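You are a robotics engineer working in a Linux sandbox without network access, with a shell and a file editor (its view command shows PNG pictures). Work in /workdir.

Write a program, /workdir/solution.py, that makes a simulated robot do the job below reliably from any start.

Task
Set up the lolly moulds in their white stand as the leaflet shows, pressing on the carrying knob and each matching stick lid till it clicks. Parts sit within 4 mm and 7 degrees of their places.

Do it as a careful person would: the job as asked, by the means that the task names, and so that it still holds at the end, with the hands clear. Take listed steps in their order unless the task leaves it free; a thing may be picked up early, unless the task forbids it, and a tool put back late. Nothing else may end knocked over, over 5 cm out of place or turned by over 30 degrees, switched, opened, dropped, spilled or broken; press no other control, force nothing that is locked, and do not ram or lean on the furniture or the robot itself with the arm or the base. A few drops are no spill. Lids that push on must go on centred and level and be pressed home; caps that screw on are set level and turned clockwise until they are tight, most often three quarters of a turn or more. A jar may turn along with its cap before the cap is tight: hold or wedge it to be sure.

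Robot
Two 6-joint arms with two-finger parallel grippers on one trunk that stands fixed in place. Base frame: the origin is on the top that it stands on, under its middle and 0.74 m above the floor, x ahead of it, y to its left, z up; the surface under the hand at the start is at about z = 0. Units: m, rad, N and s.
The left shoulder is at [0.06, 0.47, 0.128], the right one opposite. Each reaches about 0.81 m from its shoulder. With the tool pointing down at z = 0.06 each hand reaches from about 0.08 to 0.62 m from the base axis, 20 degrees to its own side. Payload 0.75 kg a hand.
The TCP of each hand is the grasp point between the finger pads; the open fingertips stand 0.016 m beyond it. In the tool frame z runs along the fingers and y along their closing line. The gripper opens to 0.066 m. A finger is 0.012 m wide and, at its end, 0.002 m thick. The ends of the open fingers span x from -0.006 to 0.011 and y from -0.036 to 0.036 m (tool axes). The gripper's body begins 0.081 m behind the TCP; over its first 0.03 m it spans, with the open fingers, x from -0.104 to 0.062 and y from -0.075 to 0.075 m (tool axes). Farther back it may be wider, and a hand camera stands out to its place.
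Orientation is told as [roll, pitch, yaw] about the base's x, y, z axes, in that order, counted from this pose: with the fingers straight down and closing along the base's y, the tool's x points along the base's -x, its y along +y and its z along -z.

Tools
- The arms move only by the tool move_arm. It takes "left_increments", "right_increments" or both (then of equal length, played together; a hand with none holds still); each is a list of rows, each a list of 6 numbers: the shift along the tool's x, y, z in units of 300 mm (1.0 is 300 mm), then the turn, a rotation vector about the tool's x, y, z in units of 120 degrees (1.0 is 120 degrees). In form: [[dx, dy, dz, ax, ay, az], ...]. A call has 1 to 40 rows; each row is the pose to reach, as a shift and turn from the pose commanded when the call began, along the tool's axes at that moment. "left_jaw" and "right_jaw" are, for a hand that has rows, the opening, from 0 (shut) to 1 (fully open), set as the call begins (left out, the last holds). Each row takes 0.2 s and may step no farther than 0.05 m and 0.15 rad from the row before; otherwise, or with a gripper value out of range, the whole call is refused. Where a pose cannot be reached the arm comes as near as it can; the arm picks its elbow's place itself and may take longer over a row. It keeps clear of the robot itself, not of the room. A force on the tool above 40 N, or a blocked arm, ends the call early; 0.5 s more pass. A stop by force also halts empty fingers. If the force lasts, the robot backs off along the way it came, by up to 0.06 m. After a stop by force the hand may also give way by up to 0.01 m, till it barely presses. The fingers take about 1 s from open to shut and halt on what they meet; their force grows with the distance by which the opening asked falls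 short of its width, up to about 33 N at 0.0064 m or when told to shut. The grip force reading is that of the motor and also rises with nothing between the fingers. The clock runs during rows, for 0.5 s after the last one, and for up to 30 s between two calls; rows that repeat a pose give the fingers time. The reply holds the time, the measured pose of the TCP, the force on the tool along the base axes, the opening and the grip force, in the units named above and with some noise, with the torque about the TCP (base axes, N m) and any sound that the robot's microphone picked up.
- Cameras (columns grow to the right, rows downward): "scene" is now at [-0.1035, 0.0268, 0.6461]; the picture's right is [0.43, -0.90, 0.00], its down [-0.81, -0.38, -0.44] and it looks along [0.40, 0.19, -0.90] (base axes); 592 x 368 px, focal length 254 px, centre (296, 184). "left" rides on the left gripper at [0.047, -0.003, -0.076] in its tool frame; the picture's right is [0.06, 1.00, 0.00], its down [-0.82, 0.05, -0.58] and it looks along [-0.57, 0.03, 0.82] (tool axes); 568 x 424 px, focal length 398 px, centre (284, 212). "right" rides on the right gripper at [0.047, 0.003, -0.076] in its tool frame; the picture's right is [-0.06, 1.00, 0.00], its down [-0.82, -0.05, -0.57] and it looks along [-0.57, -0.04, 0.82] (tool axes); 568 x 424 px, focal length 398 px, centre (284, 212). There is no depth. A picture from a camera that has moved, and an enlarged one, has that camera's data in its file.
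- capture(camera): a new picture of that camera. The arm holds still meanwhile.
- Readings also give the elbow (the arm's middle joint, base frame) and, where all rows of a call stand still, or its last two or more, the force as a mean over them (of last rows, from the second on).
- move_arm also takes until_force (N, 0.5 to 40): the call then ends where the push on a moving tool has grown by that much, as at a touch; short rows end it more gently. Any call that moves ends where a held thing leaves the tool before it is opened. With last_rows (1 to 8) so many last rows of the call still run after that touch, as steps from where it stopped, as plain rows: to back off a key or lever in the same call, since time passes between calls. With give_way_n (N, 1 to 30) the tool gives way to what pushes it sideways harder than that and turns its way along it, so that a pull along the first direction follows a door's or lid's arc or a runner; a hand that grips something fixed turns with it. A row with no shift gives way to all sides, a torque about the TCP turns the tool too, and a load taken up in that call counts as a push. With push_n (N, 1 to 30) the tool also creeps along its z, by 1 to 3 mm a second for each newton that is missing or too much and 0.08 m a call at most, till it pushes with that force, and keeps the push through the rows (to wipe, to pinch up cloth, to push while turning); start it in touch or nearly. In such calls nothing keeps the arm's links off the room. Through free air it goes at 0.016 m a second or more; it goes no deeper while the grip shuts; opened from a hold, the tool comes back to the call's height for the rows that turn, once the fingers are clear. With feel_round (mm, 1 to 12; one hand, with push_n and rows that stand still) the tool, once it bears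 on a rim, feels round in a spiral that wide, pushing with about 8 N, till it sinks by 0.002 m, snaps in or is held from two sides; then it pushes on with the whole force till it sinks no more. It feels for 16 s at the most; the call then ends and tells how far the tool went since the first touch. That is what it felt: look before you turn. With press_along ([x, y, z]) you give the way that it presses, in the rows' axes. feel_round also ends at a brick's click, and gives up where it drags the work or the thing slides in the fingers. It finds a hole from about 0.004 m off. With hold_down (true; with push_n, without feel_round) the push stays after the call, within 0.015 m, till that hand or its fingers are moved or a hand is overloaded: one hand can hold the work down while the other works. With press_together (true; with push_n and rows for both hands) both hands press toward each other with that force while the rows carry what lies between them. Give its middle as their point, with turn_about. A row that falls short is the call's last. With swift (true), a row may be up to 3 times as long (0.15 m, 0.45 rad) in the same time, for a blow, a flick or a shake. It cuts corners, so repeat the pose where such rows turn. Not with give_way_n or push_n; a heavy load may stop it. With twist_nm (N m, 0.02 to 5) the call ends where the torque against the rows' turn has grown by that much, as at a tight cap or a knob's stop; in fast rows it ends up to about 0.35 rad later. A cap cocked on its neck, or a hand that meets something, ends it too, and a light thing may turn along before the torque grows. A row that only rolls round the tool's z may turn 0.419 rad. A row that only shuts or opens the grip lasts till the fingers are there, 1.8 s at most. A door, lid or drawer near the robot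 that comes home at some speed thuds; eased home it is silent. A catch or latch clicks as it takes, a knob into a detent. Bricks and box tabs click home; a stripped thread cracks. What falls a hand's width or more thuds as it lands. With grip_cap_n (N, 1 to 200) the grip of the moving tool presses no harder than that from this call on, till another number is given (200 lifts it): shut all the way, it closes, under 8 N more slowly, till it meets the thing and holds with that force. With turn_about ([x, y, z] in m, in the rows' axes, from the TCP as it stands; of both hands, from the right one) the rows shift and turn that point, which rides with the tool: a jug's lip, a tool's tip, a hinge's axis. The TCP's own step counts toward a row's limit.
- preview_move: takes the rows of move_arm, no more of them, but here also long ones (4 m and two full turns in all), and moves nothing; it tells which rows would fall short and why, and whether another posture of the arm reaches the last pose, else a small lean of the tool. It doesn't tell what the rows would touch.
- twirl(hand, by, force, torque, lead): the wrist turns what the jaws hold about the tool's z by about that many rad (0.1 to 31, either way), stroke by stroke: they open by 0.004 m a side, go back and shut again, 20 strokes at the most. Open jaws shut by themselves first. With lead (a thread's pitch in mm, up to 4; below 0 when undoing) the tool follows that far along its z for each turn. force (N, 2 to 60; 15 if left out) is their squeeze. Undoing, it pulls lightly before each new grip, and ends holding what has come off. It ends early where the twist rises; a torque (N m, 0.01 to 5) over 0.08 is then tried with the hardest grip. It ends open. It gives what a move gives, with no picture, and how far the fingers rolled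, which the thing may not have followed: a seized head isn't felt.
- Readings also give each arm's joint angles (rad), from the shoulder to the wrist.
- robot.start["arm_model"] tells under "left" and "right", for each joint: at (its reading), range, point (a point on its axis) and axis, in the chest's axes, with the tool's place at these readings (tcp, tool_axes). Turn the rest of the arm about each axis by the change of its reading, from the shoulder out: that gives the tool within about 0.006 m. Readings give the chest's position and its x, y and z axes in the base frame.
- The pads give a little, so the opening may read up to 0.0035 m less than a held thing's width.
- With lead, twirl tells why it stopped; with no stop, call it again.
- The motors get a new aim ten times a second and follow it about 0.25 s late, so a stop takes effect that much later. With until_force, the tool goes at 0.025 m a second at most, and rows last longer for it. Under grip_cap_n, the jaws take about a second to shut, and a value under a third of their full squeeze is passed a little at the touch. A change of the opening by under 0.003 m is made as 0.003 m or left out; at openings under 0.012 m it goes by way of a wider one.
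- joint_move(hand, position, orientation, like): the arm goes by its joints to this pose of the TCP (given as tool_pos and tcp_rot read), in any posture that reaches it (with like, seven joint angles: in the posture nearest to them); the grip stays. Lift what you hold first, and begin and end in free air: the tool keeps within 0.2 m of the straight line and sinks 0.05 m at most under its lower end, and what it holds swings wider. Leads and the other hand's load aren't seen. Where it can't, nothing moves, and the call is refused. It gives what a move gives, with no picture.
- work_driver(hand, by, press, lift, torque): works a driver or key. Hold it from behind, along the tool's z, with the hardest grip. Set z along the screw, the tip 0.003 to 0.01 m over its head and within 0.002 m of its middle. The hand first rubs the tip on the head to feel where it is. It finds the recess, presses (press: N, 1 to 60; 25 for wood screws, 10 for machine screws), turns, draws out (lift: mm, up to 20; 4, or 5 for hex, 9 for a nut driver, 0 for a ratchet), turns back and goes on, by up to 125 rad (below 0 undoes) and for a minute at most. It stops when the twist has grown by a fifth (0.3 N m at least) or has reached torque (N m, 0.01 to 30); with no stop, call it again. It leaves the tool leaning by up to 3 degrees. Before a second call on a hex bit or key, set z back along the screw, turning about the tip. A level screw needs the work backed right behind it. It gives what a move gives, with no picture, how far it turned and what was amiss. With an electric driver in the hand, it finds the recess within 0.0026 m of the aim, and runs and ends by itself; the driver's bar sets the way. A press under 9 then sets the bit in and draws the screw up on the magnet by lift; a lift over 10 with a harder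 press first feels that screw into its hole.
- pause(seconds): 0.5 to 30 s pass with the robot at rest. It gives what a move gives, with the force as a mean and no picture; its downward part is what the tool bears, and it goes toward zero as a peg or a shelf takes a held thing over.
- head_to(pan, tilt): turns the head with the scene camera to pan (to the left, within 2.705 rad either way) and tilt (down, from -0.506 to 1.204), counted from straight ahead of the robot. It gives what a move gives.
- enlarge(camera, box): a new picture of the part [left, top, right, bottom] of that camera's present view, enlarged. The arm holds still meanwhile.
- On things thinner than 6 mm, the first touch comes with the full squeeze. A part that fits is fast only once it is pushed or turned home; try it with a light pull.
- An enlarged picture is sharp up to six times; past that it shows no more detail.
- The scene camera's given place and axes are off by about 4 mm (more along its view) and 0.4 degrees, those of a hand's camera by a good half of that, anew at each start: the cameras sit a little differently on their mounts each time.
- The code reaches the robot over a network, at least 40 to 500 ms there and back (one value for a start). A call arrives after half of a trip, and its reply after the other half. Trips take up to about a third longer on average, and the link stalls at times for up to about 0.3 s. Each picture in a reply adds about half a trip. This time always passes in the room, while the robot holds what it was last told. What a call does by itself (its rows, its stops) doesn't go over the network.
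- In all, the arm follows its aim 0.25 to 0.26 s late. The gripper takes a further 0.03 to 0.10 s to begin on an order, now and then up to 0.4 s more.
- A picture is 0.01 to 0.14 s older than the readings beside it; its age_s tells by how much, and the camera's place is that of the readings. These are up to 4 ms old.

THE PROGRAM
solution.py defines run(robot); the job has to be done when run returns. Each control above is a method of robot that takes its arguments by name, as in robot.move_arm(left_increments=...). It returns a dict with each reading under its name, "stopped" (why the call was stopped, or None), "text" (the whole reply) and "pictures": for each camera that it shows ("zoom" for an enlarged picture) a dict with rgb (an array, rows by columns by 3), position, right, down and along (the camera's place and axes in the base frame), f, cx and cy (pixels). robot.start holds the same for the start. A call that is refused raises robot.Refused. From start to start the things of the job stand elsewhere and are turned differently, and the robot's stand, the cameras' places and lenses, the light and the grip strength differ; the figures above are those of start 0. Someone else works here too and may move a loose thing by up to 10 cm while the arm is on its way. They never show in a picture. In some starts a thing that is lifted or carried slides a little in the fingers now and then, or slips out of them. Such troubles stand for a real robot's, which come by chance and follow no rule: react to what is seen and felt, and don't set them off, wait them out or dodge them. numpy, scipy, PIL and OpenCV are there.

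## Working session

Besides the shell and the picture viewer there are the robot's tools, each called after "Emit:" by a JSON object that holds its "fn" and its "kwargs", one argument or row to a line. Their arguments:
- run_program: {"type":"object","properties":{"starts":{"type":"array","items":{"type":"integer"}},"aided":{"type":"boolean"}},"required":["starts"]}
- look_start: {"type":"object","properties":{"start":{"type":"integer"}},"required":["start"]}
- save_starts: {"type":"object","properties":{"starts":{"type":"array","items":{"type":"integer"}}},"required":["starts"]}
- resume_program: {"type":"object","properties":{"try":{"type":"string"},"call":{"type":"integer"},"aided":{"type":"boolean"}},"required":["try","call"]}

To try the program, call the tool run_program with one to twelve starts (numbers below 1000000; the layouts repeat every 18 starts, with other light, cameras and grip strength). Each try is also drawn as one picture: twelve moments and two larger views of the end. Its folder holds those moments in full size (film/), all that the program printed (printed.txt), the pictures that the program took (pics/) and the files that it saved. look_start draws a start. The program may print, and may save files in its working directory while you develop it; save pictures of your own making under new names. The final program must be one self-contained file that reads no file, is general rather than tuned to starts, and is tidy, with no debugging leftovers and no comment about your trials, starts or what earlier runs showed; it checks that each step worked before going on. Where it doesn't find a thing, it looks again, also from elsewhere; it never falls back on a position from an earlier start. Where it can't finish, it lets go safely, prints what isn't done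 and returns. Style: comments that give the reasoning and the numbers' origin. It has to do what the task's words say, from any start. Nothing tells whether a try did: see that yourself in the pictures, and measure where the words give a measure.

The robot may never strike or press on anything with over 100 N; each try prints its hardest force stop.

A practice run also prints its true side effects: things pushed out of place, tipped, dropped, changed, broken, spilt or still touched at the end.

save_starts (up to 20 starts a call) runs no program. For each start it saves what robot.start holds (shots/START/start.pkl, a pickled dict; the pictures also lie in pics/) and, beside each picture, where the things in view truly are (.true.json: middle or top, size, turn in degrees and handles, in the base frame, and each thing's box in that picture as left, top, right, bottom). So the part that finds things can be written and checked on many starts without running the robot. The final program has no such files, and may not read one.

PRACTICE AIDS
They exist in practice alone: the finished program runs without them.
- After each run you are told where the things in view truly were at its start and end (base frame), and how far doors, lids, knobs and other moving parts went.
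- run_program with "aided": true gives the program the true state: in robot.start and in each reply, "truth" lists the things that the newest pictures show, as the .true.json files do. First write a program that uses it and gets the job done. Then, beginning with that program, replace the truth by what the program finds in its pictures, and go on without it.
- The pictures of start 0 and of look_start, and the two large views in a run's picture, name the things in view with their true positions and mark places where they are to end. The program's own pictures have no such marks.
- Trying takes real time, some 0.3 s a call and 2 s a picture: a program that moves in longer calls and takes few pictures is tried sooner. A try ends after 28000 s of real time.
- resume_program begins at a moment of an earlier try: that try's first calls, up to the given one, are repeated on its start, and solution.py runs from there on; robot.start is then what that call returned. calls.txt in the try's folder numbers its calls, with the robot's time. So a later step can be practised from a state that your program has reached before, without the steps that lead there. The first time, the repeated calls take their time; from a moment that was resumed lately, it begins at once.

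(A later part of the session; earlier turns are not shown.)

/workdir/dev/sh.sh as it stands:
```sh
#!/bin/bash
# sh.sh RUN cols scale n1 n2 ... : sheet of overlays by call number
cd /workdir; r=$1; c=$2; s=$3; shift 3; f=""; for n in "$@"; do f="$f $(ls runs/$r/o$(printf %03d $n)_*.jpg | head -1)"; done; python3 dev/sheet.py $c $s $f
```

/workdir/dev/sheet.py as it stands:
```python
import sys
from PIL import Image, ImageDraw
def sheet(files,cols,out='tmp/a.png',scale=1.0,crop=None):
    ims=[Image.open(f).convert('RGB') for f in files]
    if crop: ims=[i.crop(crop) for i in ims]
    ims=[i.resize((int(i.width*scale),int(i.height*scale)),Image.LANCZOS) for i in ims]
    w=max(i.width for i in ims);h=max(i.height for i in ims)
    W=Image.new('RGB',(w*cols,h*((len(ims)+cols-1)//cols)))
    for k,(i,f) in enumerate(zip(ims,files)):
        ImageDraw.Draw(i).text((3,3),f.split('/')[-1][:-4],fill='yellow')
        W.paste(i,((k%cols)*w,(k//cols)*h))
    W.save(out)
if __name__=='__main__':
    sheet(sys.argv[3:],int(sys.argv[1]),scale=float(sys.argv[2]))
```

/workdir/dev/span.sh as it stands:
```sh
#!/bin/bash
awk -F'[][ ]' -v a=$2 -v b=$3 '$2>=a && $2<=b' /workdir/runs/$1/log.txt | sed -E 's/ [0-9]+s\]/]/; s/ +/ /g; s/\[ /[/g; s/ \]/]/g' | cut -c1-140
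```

Emit:
{"fn": "run_program", "kwargs": {
  "starts": [30,31,33,35,20,23,25,27,34,36,37,39]
}}

```text
start 30: the program ran to its end; ended at 1318 s after 1040 calls; force stops 0; side effects: none; picture: runs/026_start30/film.png
truly, at the start (base frame, m): lolly stand middle [0.282, -0.019, 0.032], turned 96.0 degrees; pink lolly mould middle [0.275, 0.166, 0.043], turned 61.0 degrees; yellow lolly mould middle [0.105, 0.204, 0.043], turned -57.0 degrees; teal lolly mould middle [0.288, 0.289, 0.043], turned 127.0 degrees; teal lolly mould middle [0.13, 0.049, 0.043], turned 46.0 degrees; yellow lolly mould middle [0.424, 0.01, 0.043], turned 77.0 degrees; pink lolly mould middle [0.18, 0.282, 0.043], turned 139.0 degrees; pink stick lid middle [0.288, -0.268, 0.017], turned -48.0 degrees; yellow stick lid middle [0.415, -0.258, 0.017], turned 35.0 degrees; teal stick lid middle [0.171, -0.1, 0.017], turned -25.0 degrees; teal stick lid middle [0.32, -0.35, 0.017], turned -159.0 degrees; yellow stick lid middle [0.183, -0.31, 0.017], turned 168.0 degrees; pink stick lid middle [0.122, -0.233, 0.017], turned -26.0 degrees; carrying knob middle [0.201, -0.264, 0.013], turned -65.0 degrees; drying holder middle [0.296, -0.174, 0.035], turned -87.0 degrees; lolly set leaflet middle [0.584, 0.031, 0.133], turned -90.0 degrees
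truly, at the end (base frame, m): lolly stand middle [0.228, -0.008, 0.032], turned 104.0 degrees; pink lolly mould middle [0.281, -0.045, 0.049], turned 104.0 degrees; yellow lolly mould middle [0.187, -0.02, 0.049], turned -76.0 degrees; teal lolly mould middle [0.257, 0.052, 0.049], turned 104.0 degrees; teal lolly mould middle [0.198, -0.067, 0.049], turned -75.0 degrees; yellow lolly mould middle [0.27, 0.004, 0.049], turned 105.0 degrees; pink lolly mould middle [0.173, 0.029, 0.049], turned -75.0 degrees; pink stick lid middle [0.281, -0.045, 0.085], turned -77.0 degrees; yellow stick lid middle [0.187, -0.02, 0.085], turned 104.0 degrees; teal stick lid middle [0.198, -0.067, 0.085], turned -75.0 degrees; teal stick lid middle [0.257, 0.052, 0.085], turned 104.0 degrees; yellow stick lid middle [0.27, 0.004, 0.085], turned 105.0 degrees; pink stick lid middle [0.173, 0.029, 0.085], turned -75.0 degrees; carrying knob middle [0.228, -0.008, 0.102], turned 62.0 degrees; guide post middle [0.363, -0.438, 0.099], turned -90.0 degrees; guide post middle [0.363, -0.502, 0.099], turned -90.0 degrees
The knob, the six moulds and their lids are in place.

start 31: the program ran to its end; ended at 1044 s after 791 calls; force stops 0; side effects: none; picture: runs/026_start31/film.png
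truly, at the start (base frame, m): lolly stand middle [0.379, 0.212, 0.032], turned -156.0 degrees; pink lolly mould middle [0.147, 0.309, 0.043], turned 96.0 degrees; yellow lolly mould middle [0.1, 0.186, 0.043], turned -80.0 degrees; teal lolly mould middle [0.255, 0.06, 0.043], turned 85.0 degrees; teal lolly mould middle [0.155, 0.113, 0.043], turned 26.0 degrees; yellow lolly mould middle [0.27, 0.414, 0.043], turned -141.0 degrees; pink lolly mould middle [0.422, 0.4, 0.043], turned -176.0 degrees; pink stick lid middle [0.471, -0.046, 0.014], turned -161.0 degrees; yellow stick lid middle [0.372, -0.22, 0.017], turned -99.0 degrees; teal stick lid middle [0.329, -0.277, 0.017], turned -73.0 degrees; teal stick lid middle [0.456, -0.21, 0.017], turned -140.0 degrees; yellow stick lid middle [0.194, -0.015, 0.017], turned 4.0 degrees; pink stick lid middle [0.326, -0.041, 0.017], turned 66.0 degrees; carrying knob middle [0.282, -0.185, 0.014], turned -18.0 degrees; drying holder middle [0.338, -0.122, 0.035], turned -93.0 degrees; lolly set leaflet middle [0.617, 0.053, 0.133], turned -93.0 degrees
truly, at the end (base frame, m): lolly stand middle [0.379, 0.222, 0.032], turned -150.0 degrees; pink lolly mould middle [0.4, 0.283, 0.049], turned -150.0 degrees; yellow lolly mould middle [0.401, 0.184, 0.049], turned 29.0 degrees; teal lolly mould middle [0.445, 0.209, 0.049], turned -151.0 degrees; teal lolly mould middle [0.315, 0.236, 0.049], turned 30.0 degrees; yellow lolly mould middle [0.358, 0.259, 0.049], turned 30.0 degrees; pink lolly mould middle [0.358, 0.16, 0.049], turned 30.0 degrees; pink stick lid middle [0.4, 0.283, 0.085], turned 30.0 degrees; yellow stick lid middle [0.401, 0.184, 0.085], turned 29.0 degrees; teal stick lid middle [0.445, 0.209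, 0.085], turned 29.0 degrees; teal stick lid middle [0.315, 0.236, 0.085], turned 29.0 degrees; yellow stick lid middle [0.358, 0.259, 0.085], turned 30.0 degrees; pink stick lid middle [0.358, 0.16, 0.085], turned -150.0 degrees; carrying knob middle [0.379, 0.222, 0.102], turned 24.0 degrees; guide post middle [0.413, -0.452, 0.099], turned -90.0 degrees; guide post middle [0.413, -0.388, 0.099], turned -90.0 degrees
The knob, the six moulds and their lids are in place.

start 33: the program ran to its end; ended at 1201 s after 927 calls; force stops 0; side effects: none; picture: runs/026_start33/film.png
truly, at the start (base frame, m): lolly stand middle [0.414, 0.222, 0.032], turned -174.0 degrees; pink lolly mould middle [0.29, 0.448, 0.043], turned 75.0 degrees; yellow lolly mould middle [0.259, 0.158, 0.043], turned 119.0 degrees; teal lolly mould middle [0.446, 0.489, 0.043], turned -174.0 degrees; teal lolly mould middle [0.397, 0.389, 0.043], turned -6.0 degrees; yellow lolly mould middle [0.173, 0.255, 0.043], turned -9.0 degrees; pink lolly mould middle [0.328, 0.358, 0.043], turned -25.0 degrees; pink stick lid middle [0.208, 0.034, 0.017], turned -2.0 degrees; yellow stick lid middle [0.196, 0.186, 0.017], turned -18.0 degrees; teal stick lid middle [0.265, 0.231, 0.017], turned -91.0 degrees; teal stick lid middle [0.248, -0.13, 0.017], turned -139.0 degrees; yellow stick lid middle [0.496, 0.052, 0.017], turned -46.0 degrees; pink stick lid middle [0.446, -0.143, 0.017], turned 153.0 degrees; carrying knob middle [0.356, -0.132, 0.014], turned -93.0 degrees; guide post middle [0.413, -0.352, 0.099], turned -90.0 degrees; press base middle [0.353, -0.55, 0.02], turned -90.0 degrees
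truly, at the end (base frame, m): lolly stand middle [0.437, 0.232, 0.032], turned 175.0 degrees; pink lolly mould middle [0.49, 0.271, 0.049], turned 176.0 degrees; yellow lolly mould middle [0.441, 0.275, 0.049], turned -5.0 degrees; teal lolly mould middle [0.39, 0.28, 0.049], turned 175.0 degrees; teal lolly mould middle [0.482, 0.185, 0.049], turned 175.0 degrees; yellow lolly mould middle [0.432, 0.19, 0.049], turned 175.0 degrees; pink lolly mould middle [0.382, 0.193, 0.049], turned 175.0 degrees; pink stick lid middle [0.49, 0.271, 0.085], turned -4.0 degrees; yellow stick lid middle [0.432, 0.19, 0.085], turned 176.0 degrees; teal stick lid middle [0.39, 0.28, 0.085], turned -5.0 degrees; teal stick lid middle [0.482, 0.185, 0.085], turned 174.0 degrees; yellow stick lid middle [0.441, 0.275, 0.085], turned 176.0 degrees; pink stick lid middle [0.382, 0.193, 0.085], turned -4.0 degrees; carrying knob middle [0.437, 0.232, 0.102], turned -6.0 degrees; guide post middle [0.413, -0.352, 0.099], turned -90.0 degrees; guide post middle [0.413, -0.288, 0.099], turned -90.0 degrees
The knob, the six moulds and their lids are in place.

start 35: the program did not end by itself; ended at 28853 s after 15695 calls; force stops 0; side effects: lolly lid4 is still touched; picture: runs/026_start35/film.png
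truly, at the start (base frame, m): lolly stand middle [0.39, 0.099, 0.032], turned 88.0 degrees; pink lolly mould middle [0.37, 0.405, 0.043], turned -93.0 degrees; yellow lolly mould middle [0.144, 0.227, 0.043], turned -159.0 degrees; teal lolly mould middle [0.174, 0.378, 0.043], turned -119.0 degrees; teal lolly mould middle [0.261, 0.262, 0.043], turned -115.0 degrees; yellow lolly mould middle [0.465, 0.382, 0.043], turned -98.0 degrees; pink lolly mould middle [0.344, 0.252, 0.043], turned -8.0 degrees; pink stick lid middle [0.264, -0.201, 0.017], turned 104.0 degrees; yellow stick lid middle [0.47, -0.14, 0.015], turned 121.0 degrees; teal stick lid middle [0.161, -0.117, 0.017], turned -67.0 degrees; teal stick lid middle [0.395, -0.155, 0.017], turned -103.0 degrees; yellow stick lid middle [0.23, 0.183, 0.017], turned 133.0 degrees; pink stick lid middle [0.159, 0.028, 0.017], turned 143.0 degrees; carrying knob middle [0.4, -0.215, 0.013], turned -58.0 degrees; guide post middle [0.413, -0.402, 0.099], turned -90.0 degrees; guide post middle [0.413, -0.338, 0.099], turned -90.0 degrees
truly, at the end (base frame, m): lolly stand middle [0.383, 0.043, 0.032], turned 98.0 degrees; pink lolly mould middle [0.432, -0.001, 0.049], turned -82.0 degrees; yellow lolly mould middle [0.426, 0.05, 0.049], turned 98.0 degrees; teal lolly mould middle [0.347, -0.012, 0.049], turned 98.0 degrees; teal lolly mould middle [0.42, 0.099, 0.049], turned -82.0 degrees; yellow lolly mould middle [0.34, 0.038, 0.05], turned -82.0 degrees; pink lolly mould middle [0.334, 0.088, 0.049], turned 97.0 degrees; pink stick lid middle [0.432, -0.001, 0.085], turned 98.0 degrees; yellow stick lid middle [0.426, 0.05, 0.085], turned -84.0 degrees; teal stick lid middle [0.347, -0.012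, 0.085], turned 98.0 degrees; yellow stick lid middle [0.203, -0.003, 0.18], turned -90.0 degrees; pink stick lid middle [0.159, 0.028, 0.017], turned 143.0 degrees; carrying knob middle [0.383, 0.043, 0.102], turned 150.0 degrees; drying holder middle [0.36, -0.084, 0.035], turned -87.0 degrees; drip tray middle [0.283, -0.35, 0.012], turned -90.0 degrees; guide post middle [0.413, -0.338, 0.099], turned -90.0 degrees

start 20: the program ran to its end; ended at 3492 s after 2167 calls; force stops 8, the hardest at 50 N; side effects: none; picture: runs/026_start20/film.png
truly, at the start (base frame, m): lolly stand middle [0.135, 0.212, 0.032], turned -83.0 degrees; pink lolly mould middle [0.346, 0.308, 0.043], turned 100.0 degrees; yellow lolly mould middle [0.195, 0.399, 0.043], turned 96.0 degrees; teal lolly mould middle [0.302, 0.37, 0.043], turned 78.0 degrees; teal lolly mould middle [0.3, 0.464, 0.043], turned -54.0 degrees; yellow lolly mould middle [0.29, 0.538, 0.043], turned 20.0 degrees; pink lolly mould middle [0.274, 0.223, 0.043], turned 54.0 degrees; pink stick lid middle [0.411, -0.082, 0.017], turned 123.0 degrees; yellow stick lid middle [0.329, -0.089, 0.017], turned -180.0 degrees; teal stick lid middle [0.133, 0.032, 0.017], turned 52.0 degrees; teal stick lid middle [0.409, 0.11, 0.017], turned 43.0 degrees; yellow stick lid middle [0.392, 0.186, 0.017], turned -142.0 degrees; pink stick lid middle [0.187, -0.11, 0.017], turned -36.0 degrees; carrying knob middle [0.337, 0.107, 0.013], turned 108.0 degrees; pressing board middle [0.423, -0.5, 0.021], turned -90.0 degrees; guide post middle [0.363, -0.302, 0.099], turned -90.0 degrees
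truly, at the end (base frame, m): lolly stand middle [0.328, 0.336, 0.032], turned -36.0 degrees; pink lolly mould middle [0.264, 0.117, 0.011], turned 58.0 degrees; yellow lolly mould middle [0.32, 0.301, 0.08], turned -36.0 degrees; teal lolly mould middle [0.142, 0.212, 0.011], turned 5.0 degrees; teal lolly mould middle [0.175, 0.526, 0.023], turned 23.0 degrees; yellow lolly mould middle [0.243, 0.515, 0.011], turned 25.0 degrees; pink lolly mould middle [0.394, 0.34, 0.049], turned 144.0 degrees; pink stick lid middle [0.411, -0.082, 0.017], turned 123.0 degrees; yellow stick lid middle [0.329, -0.089, 0.017], turned -180.0 degrees; teal stick lid middle [0.131, 0.031, 0.017], turned 50.0 degrees; teal stick lid middle [0.421, 0.099, 0.017], turned 55.0 degrees; yellow stick lid middle [0.393, 0.137, 0.017], turned -94.0 degrees; pink stick lid middle [0.244, -0.096, 0.017], turned -66.0 degrees; carrying knob middle [0.325, 0.342, 0.103], turned 69.0 degrees; guide post middle [0.363, -0.302, 0.099], turned -90.0 degrees; guide post middle [0.363, -0.238, 0.099], turned -90.0 degrees
Not finished, because a move of the left arm ended early (stopped in row 13 (left hand): the arm was blocked; the commanded pose is now the measured one). Not in place: teal mould, teal mould, yellow mould, pink mould, pink lid, yellow lid, teal lid, teal lid, yellow lid, pink lid.

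start 23: the program ran to its end; ended at 917 s after 767 calls; force stops 0; side effects: none; picture: runs/026_start23/film.png
truly, at the start (base frame, m): lolly stand middle [0.375, 0.169, 0.032], turned 152.0 degrees; pink lolly mould middle [0.574, 0.428, 0.043], turned -10.0 degrees; yellow lolly mould middle [0.395, 0.43, 0.043], turned 71.0 degrees; teal lolly mould middle [0.398, 0.336, 0.043], turned 28.0 degrees; teal lolly mould middle [0.236, 0.414, 0.043], turned -58.0 degrees; yellow lolly mould middle [0.224, 0.259, 0.043], turned 86.0 degrees; pink lolly mould middle [0.324, 0.346, 0.043], turned 105.0 degrees; pink stick lid middle [0.33, -0.105, 0.017], turned -89.0 degrees; yellow stick lid middle [0.146, 0.038, 0.017], turned 148.0 degrees; teal stick lid middle [0.428, -0.177, 0.017], turned 122.0 degrees; teal stick lid middle [0.48, -0.112, 0.017], turned 39.0 degrees; yellow stick lid middle [0.174, -0.083, 0.017], turned 65.0 degrees; pink stick lid middle [0.312, -0.205, 0.017], turned 83.0 degrees; carrying knob middle [0.259, -0.112, 0.014], turned -28.0 degrees; drying holder middle [0.35, -0.038, 0.035], turned -91.0 degrees; lolly set leaflet middle [0.623, 0.146, 0.133], turned -91.0 degrees
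truly, at the end (base frame, m): lolly stand middle [0.37, 0.176, 0.032], turned 153.0 degrees; pink lolly mould middle [0.434, 0.191, 0.049], turned -27.0 degrees; yellow lolly mould middle [0.39, 0.214, 0.049], turned -27.0 degrees; teal lolly mould middle [0.345, 0.237, 0.049], turned -27.0 degrees; teal lolly mould middle [0.394, 0.114, 0.049], turned 153.0 degrees; yellow lolly mould middle [0.35, 0.137, 0.049], turned -25.0 degrees; pink lolly mould middle [0.305, 0.159, 0.049], turned -27.0 degrees; pink stick lid middle [0.434, 0.191, 0.085], turned -26.0 degrees; yellow stick lid middle [0.35, 0.137, 0.085], turned -25.0 degrees; teal stick lid middle [0.394, 0.114, 0.085], turned -26.0 degrees; teal stick lid middle [0.345, 0.237, 0.085], turned -26.0 degrees; yellow stick lid middle [0.39, 0.214, 0.085], turned 155.0 degrees; pink stick lid middle [0.305, 0.159, 0.085], turned -27.0 degrees; carrying knob middle [0.37, 0.176, 0.102], turned -44.0 degrees; guide post middle [0.413, -0.352, 0.099], turned -90.0 degrees; guide post middle [0.413, -0.288, 0.099], turned -90.0 degrees
The knob, the six moulds and their lids are in place.

start 25: the program ran to its end; ended at 1404 s after 1043 calls; force stops 0; side effects: none; picture: runs/026_start25/film.png
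truly, at the start (base frame, m): lolly stand middle [0.353, 0.22, 0.032], turned -90.0 degrees; pink lolly mould middle [0.208, 0.301, 0.043], turned -91.0 degrees; yellow lolly mould middle [0.192, 0.239, 0.043], turned -123.0 degrees; teal lolly mould middle [0.352, 0.535, 0.043], turned -75.0 degrees; teal lolly mould middle [0.349, 0.364, 0.043], turned -174.0 degrees; yellow lolly mould middle [0.421, 0.44, 0.043], turned -59.0 degrees; pink lolly mould middle [0.204, 0.417, 0.043], turned -107.0 degrees; pink stick lid middle [0.419, -0.117, 0.017], turned 41.0 degrees; yellow stick lid middle [0.485, 0.202, 0.017], turned -70.0 degrees; teal stick lid middle [0.166, -0.059, 0.017], turned 9.0 degrees; teal stick lid middle [0.273, 0.1, 0.017], turned 109.0 degrees; yellow stick lid middle [0.419, -0.044, 0.017], turned -157.0 degrees; pink stick lid middle [0.189, 0.148, 0.017], turned -127.0 degrees; carrying knob middle [0.236, -0.074, 0.013], turned -70.0 degrees; press base middle [0.353, -0.5, 0.02], turned -90.0 degrees; guide post middle [0.413, -0.302, 0.099], turned -90.0 degrees
truly, at the end (base frame, m): lolly stand middle [0.367, 0.227, 0.032], turned -88.0 degrees; pink lolly mould middle [0.323, 0.275, 0.049], turned -86.0 degrees; yellow lolly mould middle [0.324, 0.224, 0.049], turned 92.0 degrees; teal lolly mould middle [0.408, 0.279, 0.049], turned -88.0 degrees; teal lolly mould middle [0.327, 0.175, 0.049], turned -87.0 degrees; yellow lolly mould middle [0.41, 0.227, 0.049], turned 92.0 degrees; pink lolly mould middle [0.412, 0.178, 0.049], turned -88.0 degrees; pink stick lid middle [0.412, 0.178, 0.085], turned 92.0 degrees; yellow stick lid middle [0.324, 0.224, 0.085], turned 93.0 degrees; teal stick lid middle [0.408, 0.279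, 0.085], turned 93.0 degrees; teal stick lid middle [0.327, 0.175, 0.085], turned -88.0 degrees; yellow stick lid middle [0.41, 0.227, 0.085], turned -89.0 degrees; pink stick lid middle [0.323, 0.275, 0.085], turned 93.0 degrees; carrying knob middle [0.367, 0.227, 0.102], turned 26.0 degrees; guide post middle [0.413, -0.302, 0.099], turned -90.0 degrees; press base middle [0.353, -0.5, 0.02], turned -90.0 degrees
The knob, the six moulds and their lids are in place.

start 27: the program ran to its end; ended at 1517 s after 1015 calls; force stops 0; side effects: none; picture: runs/026_start27/film.png
truly, at the start (base frame, m): lolly stand middle [0.37, -0.017, 0.032], turned -173.0 degrees; pink lolly mould middle [0.073, 0.247, 0.043], turned -139.0 degrees; yellow lolly mould middle [0.057, 0.324, 0.043], turned 93.0 degrees; teal lolly mould middle [0.325, 0.125, 0.043], turned -107.0 degrees; teal lolly mould middle [0.158, 0.288, 0.043], turned -106.0 degrees; yellow lolly mould middle [0.432, 0.157, 0.043], turned -33.0 degrees; pink lolly mould middle [0.22, 0.026, 0.043], turned 21.0 degrees; pink stick lid middle [0.204, -0.283, 0.017], turned -27.0 degrees; yellow stick lid middle [0.116, -0.111, 0.017], turned 53.0 degrees; teal stick lid middle [0.105, 0.121, 0.017], turned 170.0 degrees; teal stick lid middle [0.32, -0.211, 0.015], turned 88.0 degrees; yellow stick lid middle [0.161, 0.022, 0.017], turned -14.0 degrees; pink stick lid middle [0.372, -0.294, 0.017], turned -50.0 degrees; carrying knob middle [0.274, -0.288, 0.013], turned 47.0 degrees; drying holder middle [0.289, -0.164, 0.035], turned -88.0 degrees; lolly set leaflet middle [0.583, 0.041, 0.133], turned -91.0 degrees
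truly, at the end (base frame, m): lolly stand middle [0.359, -0.005, 0.032], turned -172.0 degrees; pink lolly mould middle [0.403, 0.045, 0.049], turned 8.0 degrees; yellow lolly mould middle [0.354, 0.037, 0.049], turned -172.0 degrees; teal lolly mould middle [0.303, 0.03, 0.049], turned 8.0 degrees; teal lolly mould middle [0.416, -0.041, 0.049], turned 8.0 degrees; yellow lolly mould middle [0.365, -0.049, 0.049], turned 8.0 degrees; pink lolly mould middle [0.317, -0.056, 0.049], turned -172.0 degrees; pink stick lid middle [0.317, -0.056, 0.085], turned 8.0 degrees; yellow stick lid middle [0.354, 0.037, 0.085], turned -172.0 degrees; teal stick lid middle [0.416, -0.041, 0.085], turned 10.0 degrees; teal stick lid middle [0.303, 0.03, 0.085], turned -172.0 degrees; yellow stick lid middle [0.365, -0.049, 0.085], turned -173.0 degrees; pink stick lid middle [0.403, 0.045, 0.085], turned -173.0 degrees; carrying knob middle [0.359, -0.005, 0.102], turned 149.0 degrees; guide post middle [0.363, -0.438, 0.099], turned -90.0 degrees; guide post middle [0.363, -0.502, 0.099], turned -90.0 degrees
The knob, the six moulds and their lids are in place.

start 34: the program ran to its end; ended at 1370 s after 804 calls; force stops 0; side effects: none; picture: runs/026_start34/film.png
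truly, at the start (base frame, m): lolly stand middle [0.418, 0.089, 0.032], turned -172.0 degrees; pink lolly mould middle [0.277, 0.329, 0.043], turned 122.0 degrees; yellow lolly mould middle [0.109, 0.133, 0.043], turned 12.0 degrees; teal lolly mould middle [0.601, 0.327, 0.043], turned -132.0 degrees; teal lolly mould middle [0.433, 0.288, 0.043], turned 121.0 degrees; yellow lolly mould middle [0.486, 0.222, 0.043], turned -172.0 degrees; pink lolly mould middle [0.186, 0.056, 0.043], turned -87.0 degrees; pink stick lid middle [0.223, 0.165, 0.017], turned -169.0 degrees; yellow stick lid middle [0.405, -0.234, 0.017], turned -113.0 degrees; teal stick lid middle [0.238, -0.018, 0.017], turned 1.0 degrees; teal stick lid middle [0.48, -0.061, 0.017], turned 65.0 degrees; yellow stick lid middle [0.405, -0.03, 0.016], turned 91.0 degrees; pink stick lid middle [0.264, -0.234, 0.017], turned -142.0 degrees; carrying knob middle [0.092, -0.081, 0.014], turned -103.0 degrees; drying holder middle [0.358, -0.12, 0.035], turned -90.0 degrees; lolly set leaflet middle [0.627, 0.07, 0.133], turned -90.0 degrees
truly, at the end (base frame, m): lolly stand middle [0.4, 0.093, 0.032], turned -170.0 degrees; pink lolly mould middle [0.358, 0.041, 0.049], turned -169.0 degrees; yellow lolly mould middle [0.409, 0.05, 0.049], turned -170.0 degrees; teal lolly mould middle [0.343, 0.127, 0.049], turned -169.0 degrees; teal lolly mould middle [0.458, 0.059, 0.049], turned 10.0 degrees; yellow lolly mould middle [0.393, 0.135, 0.049], turned 10.0 degrees; pink lolly mould middle [0.441, 0.145, 0.049], turned 10.0 degrees; pink stick lid middle [0.441, 0.145, 0.085], turned -171.0 degrees; yellow stick lid middle [0.409, 0.05, 0.085], turned 11.0 degrees; teal stick lid middle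 [0.458, 0.059, 0.085], turned 10.0 degrees; teal stick lid middle [0.343, 0.127, 0.085], turned -170.0 degrees; yellow stick lid middle [0.393, 0.135, 0.085], turned -169.0 degrees; pink stick lid middle [0.358, 0.041, 0.085], turned 11.0 degrees; carrying knob middle [0.4, 0.093, 0.102], turned -52.0 degrees; guide post middle [0.413, -0.452, 0.099], turned -90.0 degrees; guide post middle [0.413, -0.388, 0.099], turned -90.0 degrees
The knob, the six moulds and their lids are in place.

start 36: the program ran to its end; ended at 1075 s after 782 calls; force stops 0; side effects: none; picture: runs/026_start36/film.png
truly, at the start (base frame, m): lolly stand middle [0.334, 0.222, 0.032], turned 6.0 degrees; pink lolly mould middle [0.338, 0.54, 0.043], turned -83.0 degrees; yellow lolly mould middle [0.323, 0.397, 0.043], turned 54.0 degrees; teal lolly mould middle [0.295, 0.339, 0.043], turned -85.0 degrees; teal lolly mould middle [0.465, 0.232, 0.043], turned -152.0 degrees; yellow lolly mould middle [0.212, 0.367, 0.043], turned -15.0 degrees; pink lolly mould middle [0.426, 0.44, 0.043], turned -177.0 degrees; pink stick lid middle [0.288, -0.14, 0.017], turned 86.0 degrees; yellow stick lid middle [0.418, -0.113, 0.017], turned -66.0 degrees; teal stick lid middle [0.157, 0.021, 0.017], turned -58.0 degrees; teal stick lid middle [0.228, -0.061, 0.017], turned -132.0 degrees; yellow stick lid middle [0.327, 0.09, 0.015], turned -74.0 degrees; pink stick lid middle [0.191, 0.124, 0.017], turned -107.0 degrees; carrying knob middle [0.453, 0.098, 0.014], turned -172.0 degrees; press base middle [0.353, -0.5, 0.02], turned -90.0 degrees; guide post middle [0.413, -0.302, 0.099], turned -90.0 degrees
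truly, at the end (base frame, m): lolly stand middle [0.318, 0.23, 0.032], turned 9.0 degrees; pink lolly mould middle [0.276, 0.18, 0.049], turned -170.0 degrees; yellow lolly mould middle [0.311, 0.272, 0.049], turned 9.0 degrees; teal lolly mould middle [0.263, 0.265, 0.049], turned -171.0 degrees; teal lolly mould middle [0.374, 0.195, 0.049], turned -171.0 degrees; yellow lolly mould middle [0.326, 0.187, 0.049], turned -171.0 degrees; pink lolly mould middle [0.361, 0.279, 0.049], turned -172.0 degrees; pink stick lid middle [0.276, 0.18, 0.085], turned 10.0 degrees; yellow stick lid middle [0.326, 0.187, 0.085], turned 11.0 degrees; teal stick lid middle [0.374, 0.195, 0.085], turned -172.0 degrees; teal stick lid middle [0.263, 0.265, 0.085], turned -169.0 degrees; yellow stick lid middle [0.311, 0.272, 0.085], turned -170.0 degrees; pink stick lid middle [0.361, 0.279, 0.085], turned -173.0 degrees; carrying knob middle [0.318, 0.23, 0.102], turned -130.0 degrees; guide post middle [0.413, -0.302, 0.099], turned -90.0 degrees; press base middle [0.353, -0.5, 0.02], turned -90.0 degrees
The knob, the six moulds and their lids are in place.

start 37: the program ran to its end; ended at 2386 s after 1506 calls; force stops 1, the hardest at 46 N; side effects: lolly lid2 is still touched; picture: runs/026_start37/film.png
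truly, at the start (base frame, m): lolly stand middle [0.233, -0.045, 0.032], turned 91.0 degrees; pink lolly mould middle [0.227, 0.086, 0.043], turned -73.0 degrees; yellow lolly mould middle [0.102, -0.037, 0.043], turned 3.0 degrees; teal lolly mould middle [0.309, 0.101, 0.043], turned 170.0 degrees; teal lolly mould middle [0.021, 0.22, 0.043], turned -143.0 degrees; yellow lolly mould middle [0.394, 0.095, 0.043], turned 100.0 degrees; pink lolly mould middle [0.181, 0.224, 0.043], turned -81.0 degrees; pink stick lid middle [0.377, -0.321, 0.017], turned -113.0 degrees; yellow stick lid middle [0.301, -0.394, 0.017], turned 36.0 degrees; teal stick lid middle [0.134, -0.263, 0.017], turned 10.0 degrees; teal stick lid middle [0.106, -0.111, 0.017], turned -127.0 degrees; yellow stick lid middle [0.22, -0.305, 0.017], turned 23.0 degrees; pink stick lid middle [0.383, -0.125, 0.017], turned 166.0 degrees; carrying knob middle [0.084, -0.188, 0.014], turned 41.0 degrees; drying holder middle [0.289, -0.199, 0.035], turned -87.0 degrees; lolly set leaflet middle [0.579, 0.07, 0.133], turned -92.0 degrees
truly, at the end (base frame, m): lolly stand middle [0.24, -0.045, 0.032], turned 86.0 degrees; pink lolly mould middle [0.281, -0.098, 0.049], turned 87.0 degrees; teal lolly mould middle [0.288, 0.002, 0.049], turned -94.0 degrees; teal lolly mould middle [0.195, -0.092, 0.049], turned 86.0 degrees; yellow lolly mould middle [0.198, -0.041, 0.049], turned -95.0 degrees; pink lolly mould middle [0.2, 0.008, 0.049], turned 86.0 degrees; pink stick lid middle [0.377, -0.321, 0.017], turned -113.0 degrees; yellow stick lid middle [0.301, -0.394, 0.017], turned 36.0 degrees; teal stick lid middle [0.231, -0.056, 0.163], turned -92.0 degrees; teal stick lid middle [0.288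, 0.002, 0.085], turned 86.0 degrees; pink stick lid middle [0.281, -0.098, 0.085], turned 87.0 degrees; carrying knob middle [0.24, -0.045, 0.102], turned 176.0 degrees; drying holder middle [0.289, -0.199, 0.035], turned -87.0 degrees; guide post middle [0.359, -0.463, 0.099], turned -87.0 degrees; guide post middle [0.363, -0.527, 0.099], turned -87.0 degrees; peg block middle [0.361, -0.495, 0.014], turned -87.0 degrees
Not finished, because the white stand isn't where it was. Not in place: teal lid, yellow lid, pink lid.

start 39: the program ran to its end; ended at 1461 s after 1273 calls; force stops 0; side effects: none; picture: runs/026_start39/film.png
truly, at the start (base frame, m): lolly stand middle [0.284, -0.014, 0.032], turned -82.0 degrees; pink lolly mould middle [0.246, 0.22, 0.043], turned 75.0 degrees; yellow lolly mould middle [0.411, 0.056, 0.043], turned 5.0 degrees; teal lolly mould middle [0.127, -0.009, 0.043], turned 36.0 degrees; teal lolly mould middle [0.307, 0.408, 0.043], turned 57.0 degrees; yellow lolly mould middle [0.426, 0.213, 0.043], turned 45.0 degrees; pink lolly mould middle [0.06, 0.277, 0.043], turned 164.0 degrees; pink stick lid middle [0.112, -0.072, 0.017], turned 88.0 degrees; yellow stick lid middle [0.164, -0.153, 0.017], turned -104.0 degrees; teal stick lid middle [0.262, -0.143, 0.017], turned 145.0 degrees; teal stick lid middle [0.279, -0.284, 0.017], turned -79.0 degrees; yellow stick lid middle [0.375, -0.291, 0.017], turned -36.0 degrees; pink stick lid middle [0.103, -0.173, 0.017], turned -61.0 degrees; carrying knob middle [0.144, -0.268, 0.014], turned -158.0 degrees; drying holder middle [0.315, -0.201, 0.035], turned -82.0 degrees; guide post middle [0.363, -0.438, 0.099], turned -90.0 degrees
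truly, at the end (base frame, m): lolly stand middle [0.283, -0.005, 0.032], turned -83.0 degrees; pink lolly mould middle [0.332, -0.05, 0.049], turned 96.0 degrees; yellow lolly mould middle [0.241, -0.01, 0.049], turned 97.0 degrees; teal lolly mould middle [0.319, 0.049, 0.049], turned 97.0 degrees; teal lolly mould middle [0.247, -0.059, 0.049], turned -83.0 degrees; yellow lolly mould middle [0.326, 0.0, 0.049], turned -83.0 degrees; pink lolly mould middle [0.235, 0.039, 0.049], turned 97.0 degrees; pink stick lid middle [0.332, -0.05, 0.085], turned -84.0 degrees; yellow stick lid middle [0.119, 0.2, 0.017], turned 13.0 degrees; teal stick lid middle [0.262, -0.143, 0.017], turned 145.0 degrees; teal stick lid middle [0.279, -0.284, 0.017], turned -79.0 degrees; yellow stick lid middle [0.375, -0.291, 0.017], turned -36.0 degrees; pink stick lid middle [0.103, -0.173, 0.017], turned -61.0 degrees; carrying knob middle [0.283, -0.005, 0.102], turned 93.0 degrees; guide post middle [0.363, -0.438, 0.099], turned -90.0 degrees; guide post middle [0.363, -0.502, 0.099], turned -90.0 degrees
Not finished, because the fingers shut to 0 mm on the yellow lid. Not in place: yellow lid, teal lid, teal lid, yellow lid, pink lid.
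```

```bash
cd /workdir; python3 dev/summ.py 026_start35 | cut -c1-420 | tail -8; echo; python3 dev/summ.py 026_start39 | cut -c1-500 | tail -n +8| head -9;  echo; python3 dev/summ.py 026_start20 | cut -c1-450 | head -14
```

```text
258 tM piL puL .sR in
310 yM piL puL .sR in
351 pM piL puL ,sR in
397 pL piR taL puLa15 .S in click15
453 yL piR taL puL ,sr .sr .sr ,sr ,S in click27
621 tL piR taL puL ,sR in click14
688 tL piR taL puL .sr .S in click19
769 yL piR taL puL ,sr ,sr ,sr ,sr ,sr !925:yellow lid doesn't find its opening! taR taL taR taL taR taL taR taL taR taL taR taL taR taL taR taL taR taL taR taL taR taL taR taL taR taL taR taL taR taL taR taL taR taL taR taL taR taL taR taL taR taL taR taL taR taL taR taL taR taL taR taL taR taL taR taL taR taL taR taL taR taL taR taL taR taL taR taL taR taL taR taL taR taL taR taL taR taL taR taL taR taL taR taL taR

404 pM piL puLa29 .sr .sR in
474 pL piL taR puR .S in click22
539 yL piL taR !562:fingers shut to 0 mm on the yellow lid! taR !578:fingers shut to 0 mm on the yellow lid! taR !595:fingers shut to 0 mm on the yellow lid! taR !611:fingers shut to 0 mm on the yellow lid! taR !628:fingers shut to 0 mm on the yellow lid! taR !644:fingers shut to 0 mm on the yellow lid! taR !662:fingers shut to 0 mm on the yellow lid! taR !678:fingers shut to 0 mm on the yellow lid! taR !696:fingers shut to 0 mm on the yellow lid! taR !715:fingers shut to 0 mm on the yellow lid!
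1267 LAY yellow lid

== 026_start20 
25 wK piL taR puRa45 .S in !78:white knob doesn't click! taL taR puRa45 .S in click18
141 CARRY caL(z92 w28 a0 c0.0) [ 0. -0. 0.]
159 pM piL puLa12 .sR in regain191[-31.8 4. -36.3] [ -4.9 -38. 0.4] !191:pink mould is stuck in its slot! puLa65 .SR in
225 yM piL puL .sR ,sr regain282[ 1.5 -0.8 -1. ] [0.6 0.7 0.2] ,sR regain300[ 2.1 -0.5 -9.5] [-1.8 2.9 5.4] .SR in STOP327:stopped in row 5 (left hand): the force on the tool passed its l !327:ve of the left arm ended early (stopped in row 5 (left hand): the force on the tool passed its limit at 46 N (the readings are from after the stop); the commanded pose is now the measured one)! taR STOP337:stopped in row 3 (right hand): the force on the too
352 LAY yellow mould STOP355:stopped in row 9 (left hand): the force on the tool passed its l !355:ve of the left arm ended early (stopped in row 9 (left hand): the force on the tool passed its limit at 40 N (the readings are from after the stop); the commanded pose is now the measured one)!
359 LAY yellow mould lost367:white stand search367scene[(whitestand,False),(yellowmould,False)] lost372:pink lid search372scene[(whitestand,False),(yellowmould,False),(pinklid,([244,-96,16]))] search373scene[(whitestand,False),(yellowmould,False)] search375left[(whitestand,False),(yellowmould,False)] search377left[(whitestand,False),(yellowmould,False)] search379left[(whitestand,False),(yellowmould,False)] search382right[(whitestand,False),(yello
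```

```bash
cd /workdir
dev/span.sh 026_start35 783 990 | grep "pu[LR]\|ta[LR]\|SINK\|regain" | cut -c1-120 | head -16; echo; dev/span.sh 026_start39 539 578 | grep -v " mv " | cut -c1-130 | head -20;  dev/sh.sh 026_start39 4 0.55 $(ls runs/026_start39/o5[45]*.jpg | sed -E 's/.*o([0-9]+)_.*/\1/' | tail -4)
```

```text
[794] yellow lid puL(z17 w11 a1 c1.0) [204. -6. 170.]
[820] SINK False [5.2 -8.4 -1.7] -> [5.6 -7. -3.8] n 5 at [-5.2 7.2 4.1] tilt [-0.9 4.8] yaw -0.9 F [-0.3 0.6 5.5]
[827] regain yellow lid False [0. 0. 0.] [0. 0. 0.]
[830] regain yellow lid False [0. 0. 0.] [0. 0. 0.]
[844] SINK False [-1.9 -3.4 4.] -> [-1. -7.9 -4.2] n 5 at [-1.1 -8.5 3.4] tilt [9.1 8.1] yaw 1.9 F [-4.2 8.5 15.2]
[873] SINK False [-1.7 2.4 5.1] -> [-2.7 2.9 4.1] n 3 at [1.4 -2.6 12.4] tilt [-1.8 17.5] yaw -0.5 F [-3.9 12. 26.7]
[882] regain yellow lid False [0. 0. 0.] [0. 0. 0.]
[885] regain yellow lid False [0. 0. 0.] [0. 0. 0.]
[896] SINK False [4.8 3.8 3.7] -> [5. 3.2 3.5] n 3 at [0.5 4.3 12.2] tilt [-3. 25.9] yaw -3.8 F [-4.6 8.6 23.1]
[908] regain yellow lid False [0. 0. 0.] [0. 0. 0.]
[916] SINK False [2.9 2.5 4.6] -> [3.6 2.7 4.6] n 3 at [2.2 -1. 13.6] tilt [-7.4 26.7] yaw -2.6 F [-8.8 14. 28.1]
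[922] regain yellow lid False [0. 0. 0.] [0. 0. 0.]
[925] regain yellow lid False [0. 0. 0.] [0. 0. 0.]
[928] yellow lid taR(z-27 w11 a90 c3.4) [342. 78. 155.]
[943] yellow lid taL(z17 w11 a0 c3.4) [199. -4. 180.]
[947] regain yellow lid False [0. 0. 0.] [0. 0. 0.]

[539] look scene 14 S pink lid: 0.77 [-0.2 -0.1 0.2][-0.2 0.3 0.1]
[539] yellow lid piL(z-27 w11 a120 c1.6) [161. -154. 17.]
[542] look left 3 yellow lid: 1.00 [0. 0. -0.][-0. -0. -0.]
[544] look left 2 yellow lid: 0.99 [0. 0. -0.][-0. 0. -0.]
[549] jaws l 0 -> 9.7
[551] look left 2 yellow lid: unseen
[552] look scene 5 yellow lid: unseen
[552] regain yellow lid False [0. 0. 0.] [0. 0. 0.]
[552] yellow lid taR(z17 w11 a0 c3.7) [165. -127. 101.]
[554] look left 0 yellow lid: unseen
[555] look scene 6 S yellow lid: unseen; pink lid: 0.80 MOVED [-0.1 -0.1 0.2][-0. -5.8 0.]
[555] regain yellow lid False [0. 0. 0.] [0. 0. 0.]
[557] look left 0 yellow lid: unseen
[558] look right 7 S yellow lid: unseen
[558] regain yellow lid False [0. 0. 0.] [0. 0. 0.]
[560] look right 3 S yellow lid: unseen
[562] jaws r 0 -> 0.0
[562] SETBACK the fingers shut to 0 mm on the yellow lid
[563] jaws l 0 -> 9.9
[564] jaws r 0.025 -> 25.0
```

View /workdir/tmp/a.png

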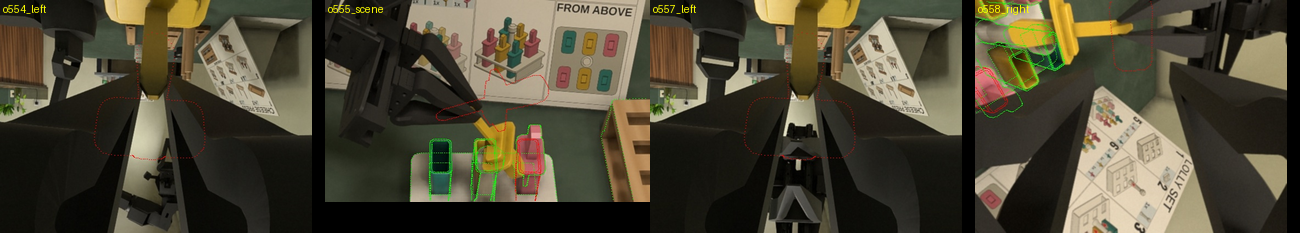

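```bash
cd /workdir && dev/span.sh 026_start35 826 880 | grep -v " mv " | cut -c1-150 | sed 's/yellow lid/yL/g; s/yellow mould/yM/g' | head -22;  dev/sh.sh 026_start35 4 0.55 $(ls runs/026_start35/o8[2-7]?_*.jpg | sed -E 's/.*o([0-9]+)_.*/\1/' | tail -12 | head -8)
```

```text
[826] look left 4 yL: 0.89 [0.8 0.2 -0.3][0. 1.2 0.5]
[827] look scene 3 S yL: unseen
[827] regain yL False [0. 0. 0.] [0. 0. 0.]
[829] look left 5 yL: 0.89 [0.1 0.2 -0.2][-0.1 0.2 0.]
[830] look scene 5 S yL: unseen
[830] regain yL False [0. 0. 0.] [0. 0. 0.]
[832] look left 3 yL: 0.88 [0. 0. -0.1][-0. -0.1 0.]
[833] look scene 5 S yL: unseen
[838] DIP False [2.4 1.9 6.] -> [0.9 -0.2 4.6] n 3 F [-6.2 6.3 10.]
[844] SINK False [-1.9 -3.4 4.] -> [-1. -7.9 -4.2] n 5 at [-1.1 -8.5 3.4] tilt [9.1 8.1] yaw 1.9 F [-4.2 8.5 15.2]
[849] RIGHT False [7.4 11.4 -0.8] -> [7.5 11.4 -1.7] n 4 at [1.7 -9.2 3.9] tilt [7.4 13.6] yaw 2.2 F [-3.3 4.8 15.4]
[850] look left 6 S yL: 0.80 [0.2 -0.3 -0.5][1.3 0.5 -0.3]
[851] look scene 5 S yL: unseen
[853] look left 5 yL: 0.90 [-0.5 0.1 -0.1][-0.3 -0.6 0.1]
[854] look scene 6 S yL: unseen
[856] look left 6 S yL: 0.96 [-0. -0. -0.][-0. -0.1 0.]
[857] look scene 4 S yL: unseen
[869] DIP False [1.5 1.8 7.2] -> [0.7 1.9 5.8] n 3 F [-5. 11.9 14.4]
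[873] SINK False [-1.7 2.4 5.1] -> [-2.7 2.9 4.1] n 3 at [1.4 -2.6 12.4] tilt [-1.8 17.5] yaw -0.5 F [-3.9 12. 26.7]
[877] RIGHT False [7.4 14.9 5.8] -> [8. 14.2 5.2] n 3 at [4.6 -5.5 11.5] tilt [-1.8 21.7] yaw -0.2 F [-12.5 19.1 27.1]
[878] look left 6 S yL: 0.76 [-0.4 -0. -0.4][1.3 -1. -3.3]
[879] look scene 4 S yL: unseen
```

View /workdir/tmp/a.png

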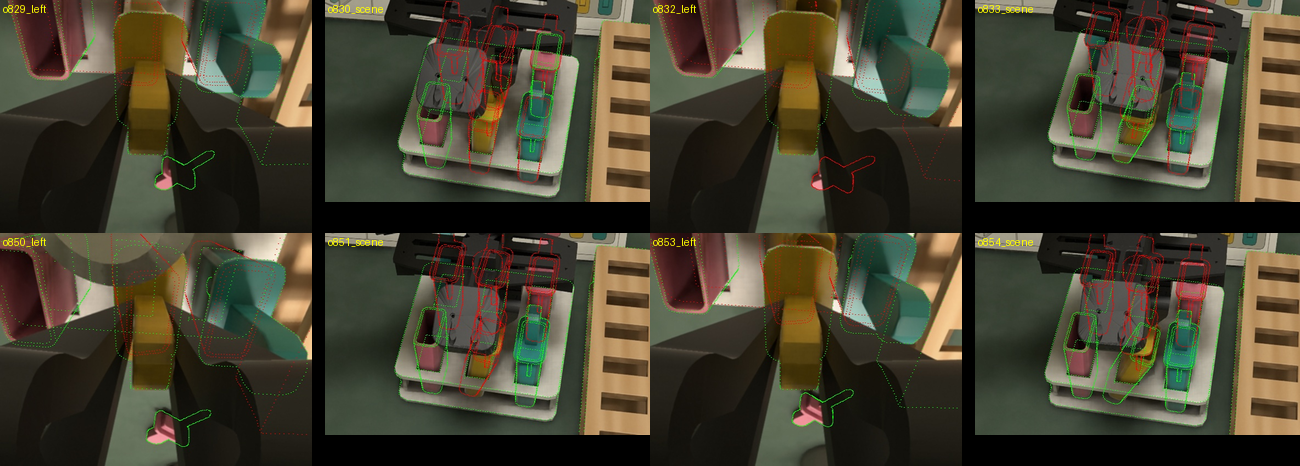

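```bash
cd /workdir && python3 dev/summ.py 026_start37 | cut -c1-330 | tail -n +9| head -5; grep "SETBACK" runs/026_start37/log.txt | sed -E 's/ [0-9]+s\]/]/; s/SETBACK//' | cut -c1-55 | head -7; echo;  dev/span.sh 026_start20 170 192 | cut -c1-130 | sed 's/pink mould/pM/g' | grep -v "regain.*False" | tail -12;  dev/sh.sh 026_start20 4 0.55 $(ls runs/026_start20/o1[6-9]?_*.jpg | sed -E 's/.*o([0-9]+)_.*/\1/' | tail -8)
```

```text
450 pL piL taR puRa15 .S in click16
509 yL piR taL puLa15 .S in click15
567 tL piR taL puL .sr ,sr ,sr .S in click18
695 tL piR taL puLa45 !724:white stand isn't where it was! search730scene[(whitestand,False)] search735scene[(whitestand,([240,-46,34]))] puLa45 !738:white stand isn't where it was! search744scene[(whitestand,False)] search749scene[(whitestand,([240,-46,34]))] puLa45 !752:white stand isn't where it was! search758scene[(whitestan
763 LAY teal lid search771scene[(teallid,([248,184,23]))]
[724]  the white stand isn't where it was
[738]  the white stand isn't where it was
[752]  the white stand isn't where it was
[784]  the white stand isn't where it was
[798]  the white stand isn't where it was
[812]  the white stand isn't where it was
[843]  the white stand isn't where it was

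[183] SINK False [-3.4 -1.8 -1.4] -> [-3.8 -2. -1.8] n 2 at [-3.9 -2.2 44.2] tilt [2.7 -5.] yaw 0.2 F [-4.3 5.7 11.6]
[184] mv l len 9 err [-1.3 1.2 6.1] 0.2deg F [1.7 -2.6 7.3]
[186] RIGHT True [8. 21.5 -1.4] -> [8.6 20.3 -14.8] n 2 at [-3.4 3.6 29.2] tilt [0.9 -1.2] yaw -0.7 F [-2.2 0.4 7.9]
[187] look left 3 pM: 0.85 [7.5 0. -0.2][0. 3.1 -0.2]
[188] look scene 3 pM: 0.68 MOVED [-17.2 -0.9 -1.6][0.8 -12.6 -1.2]
[188] ENTERED pM 15 at [-4.2 -6. 28.4] tilt [-8.5 -0.7] yaw 0.7
[189] mv l len 28 err [-19.5 -7.2 8.7] 2.1deg F [-8.5 -2.6 16.1]
[190] look left 3 pM: 0.51 [1.1 -0.4 -3.4][0.2 -1.7 -0.5]
[191] look scene 4 S pM: 0.60 MOVED [-1.7 2.1 -0.4][-0. -3.7 -3.5]
[191] regain pM True [-31.8 4. -36.3] [-4.9 -38. 0.4]
[191] SETBACK the pM is stuck in its slot
[192] jaws l 0 -> 22.7
```

View /workdir/tmp/a.png

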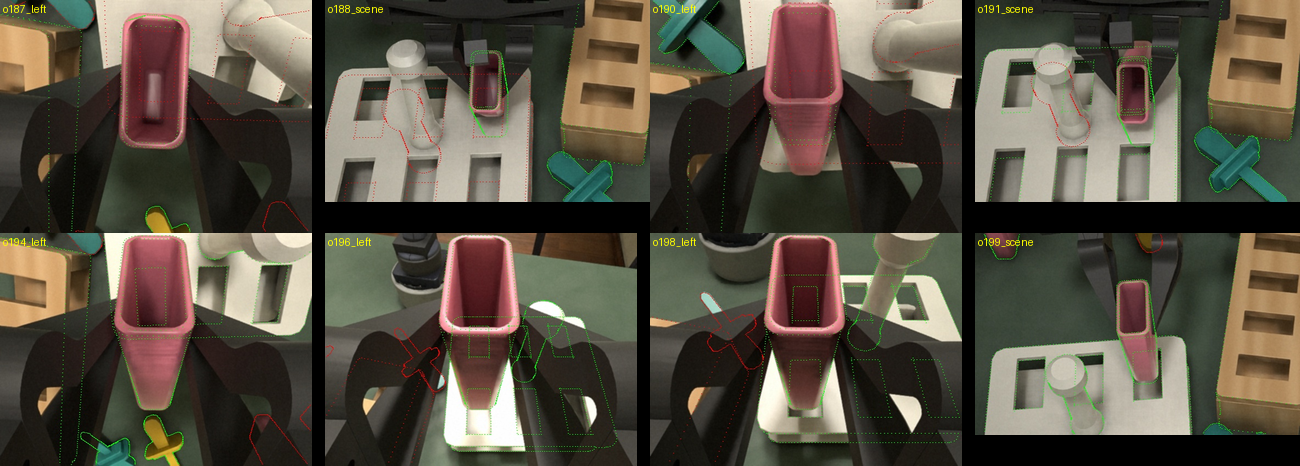

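```bash
cd /workdir && dev/span.sh 026_start20 141 182 | cut -c1-120 | sed 's/pink mould/pM/g; s/white stand/STAND/' | grep -v "regain.*False\| mv \|jaws" | tail -16;  dev/sh.sh 026_start20 4 0.55 $(ls runs/026_start20/o1[67]?_*.jpg | sed -E 's/.*o([0-9]+)_.*/\1/' | tail -4) $(ls runs/026_start37/o72?_*.jpg >/dev/null; echo); cp tmp/a.png tmp/b.png; dev/sh.sh 026_start37 4 0.55 723 724; python3 - <<'EOF'
import cv2,numpy as np
a,b=cv2.imread('/workdir/tmp/b.png'),cv2.imread('/workdir/tmp/a.png'); w=max(a.shape[1],b.shape[1])
cv2.imwrite('/workdir/tmp/a.png',np.vstack([cv2.copyMakeBorder(x,0,0,0,w-x.shape[1],0) for x in (a,b)]))
EOF
```

```text
[141] CARRY caL(z92 w28 a0 c0.0) [0. -0. 0.]
[144] look left 3 S white knob: 0.58 [-0.1 -0. 0.5][-0.4 -0.3 0.]
[146] look left 3 S white knob: 0.82 [-0. -0.1 0.1][-0.1 -0.1 -0.]
[155] look left 3 S white knob: 0.54 [-0. 0. 0.1][-0.3 0. 0.]
[159] look scene 12 S white knob: 0.87 [-0.1 0. -0.1][-0. -0. 0.]
[159] pM piL(z75 w24 a15 c1.6 out2) [276. 223. 43.]
[161] look left 5 pM: 0.97 [-0.1 0. -0.][0. -0. 0.]
[163] look left 4 pM: 0.99 [0.1 0.1 -0.][0. 0. -0.]
[168] look left 5 wood holder: 0.88 MOVED [6.1 -2.5 0.][0. -0. -1.]; pM: 0.97 [6.1 0.5 1.1][-0.5 3.5 -0.1]
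[168] pM puL(z72 w24 a12 c0.6) [282. 216. 111.]
[170] look left 7 S pM: 0.92 [0.1 -0. -0.3][0. -0. -0.1]
[172] look left 6 S pM: 0.93 [0.1 -0.1 -0.1][0. -0. 0.]
[173] look scene 5 S pM: 0.51 [0. -1. -0.2][0.7 0.1 -0.]
[175] look left 6 S pM: 0.89 [0.1 -0.1 -0.1][0. 0. 0.1]
[176] look scene 5 S pM: 0.39 [0.1 -0.2 -0.2][0.1 0. -0.1]
[180] DIP True [1.2 1.4 6.3] -> [1.3 1. -1.3] n 3 F [-3.5 6. 0.1]
```

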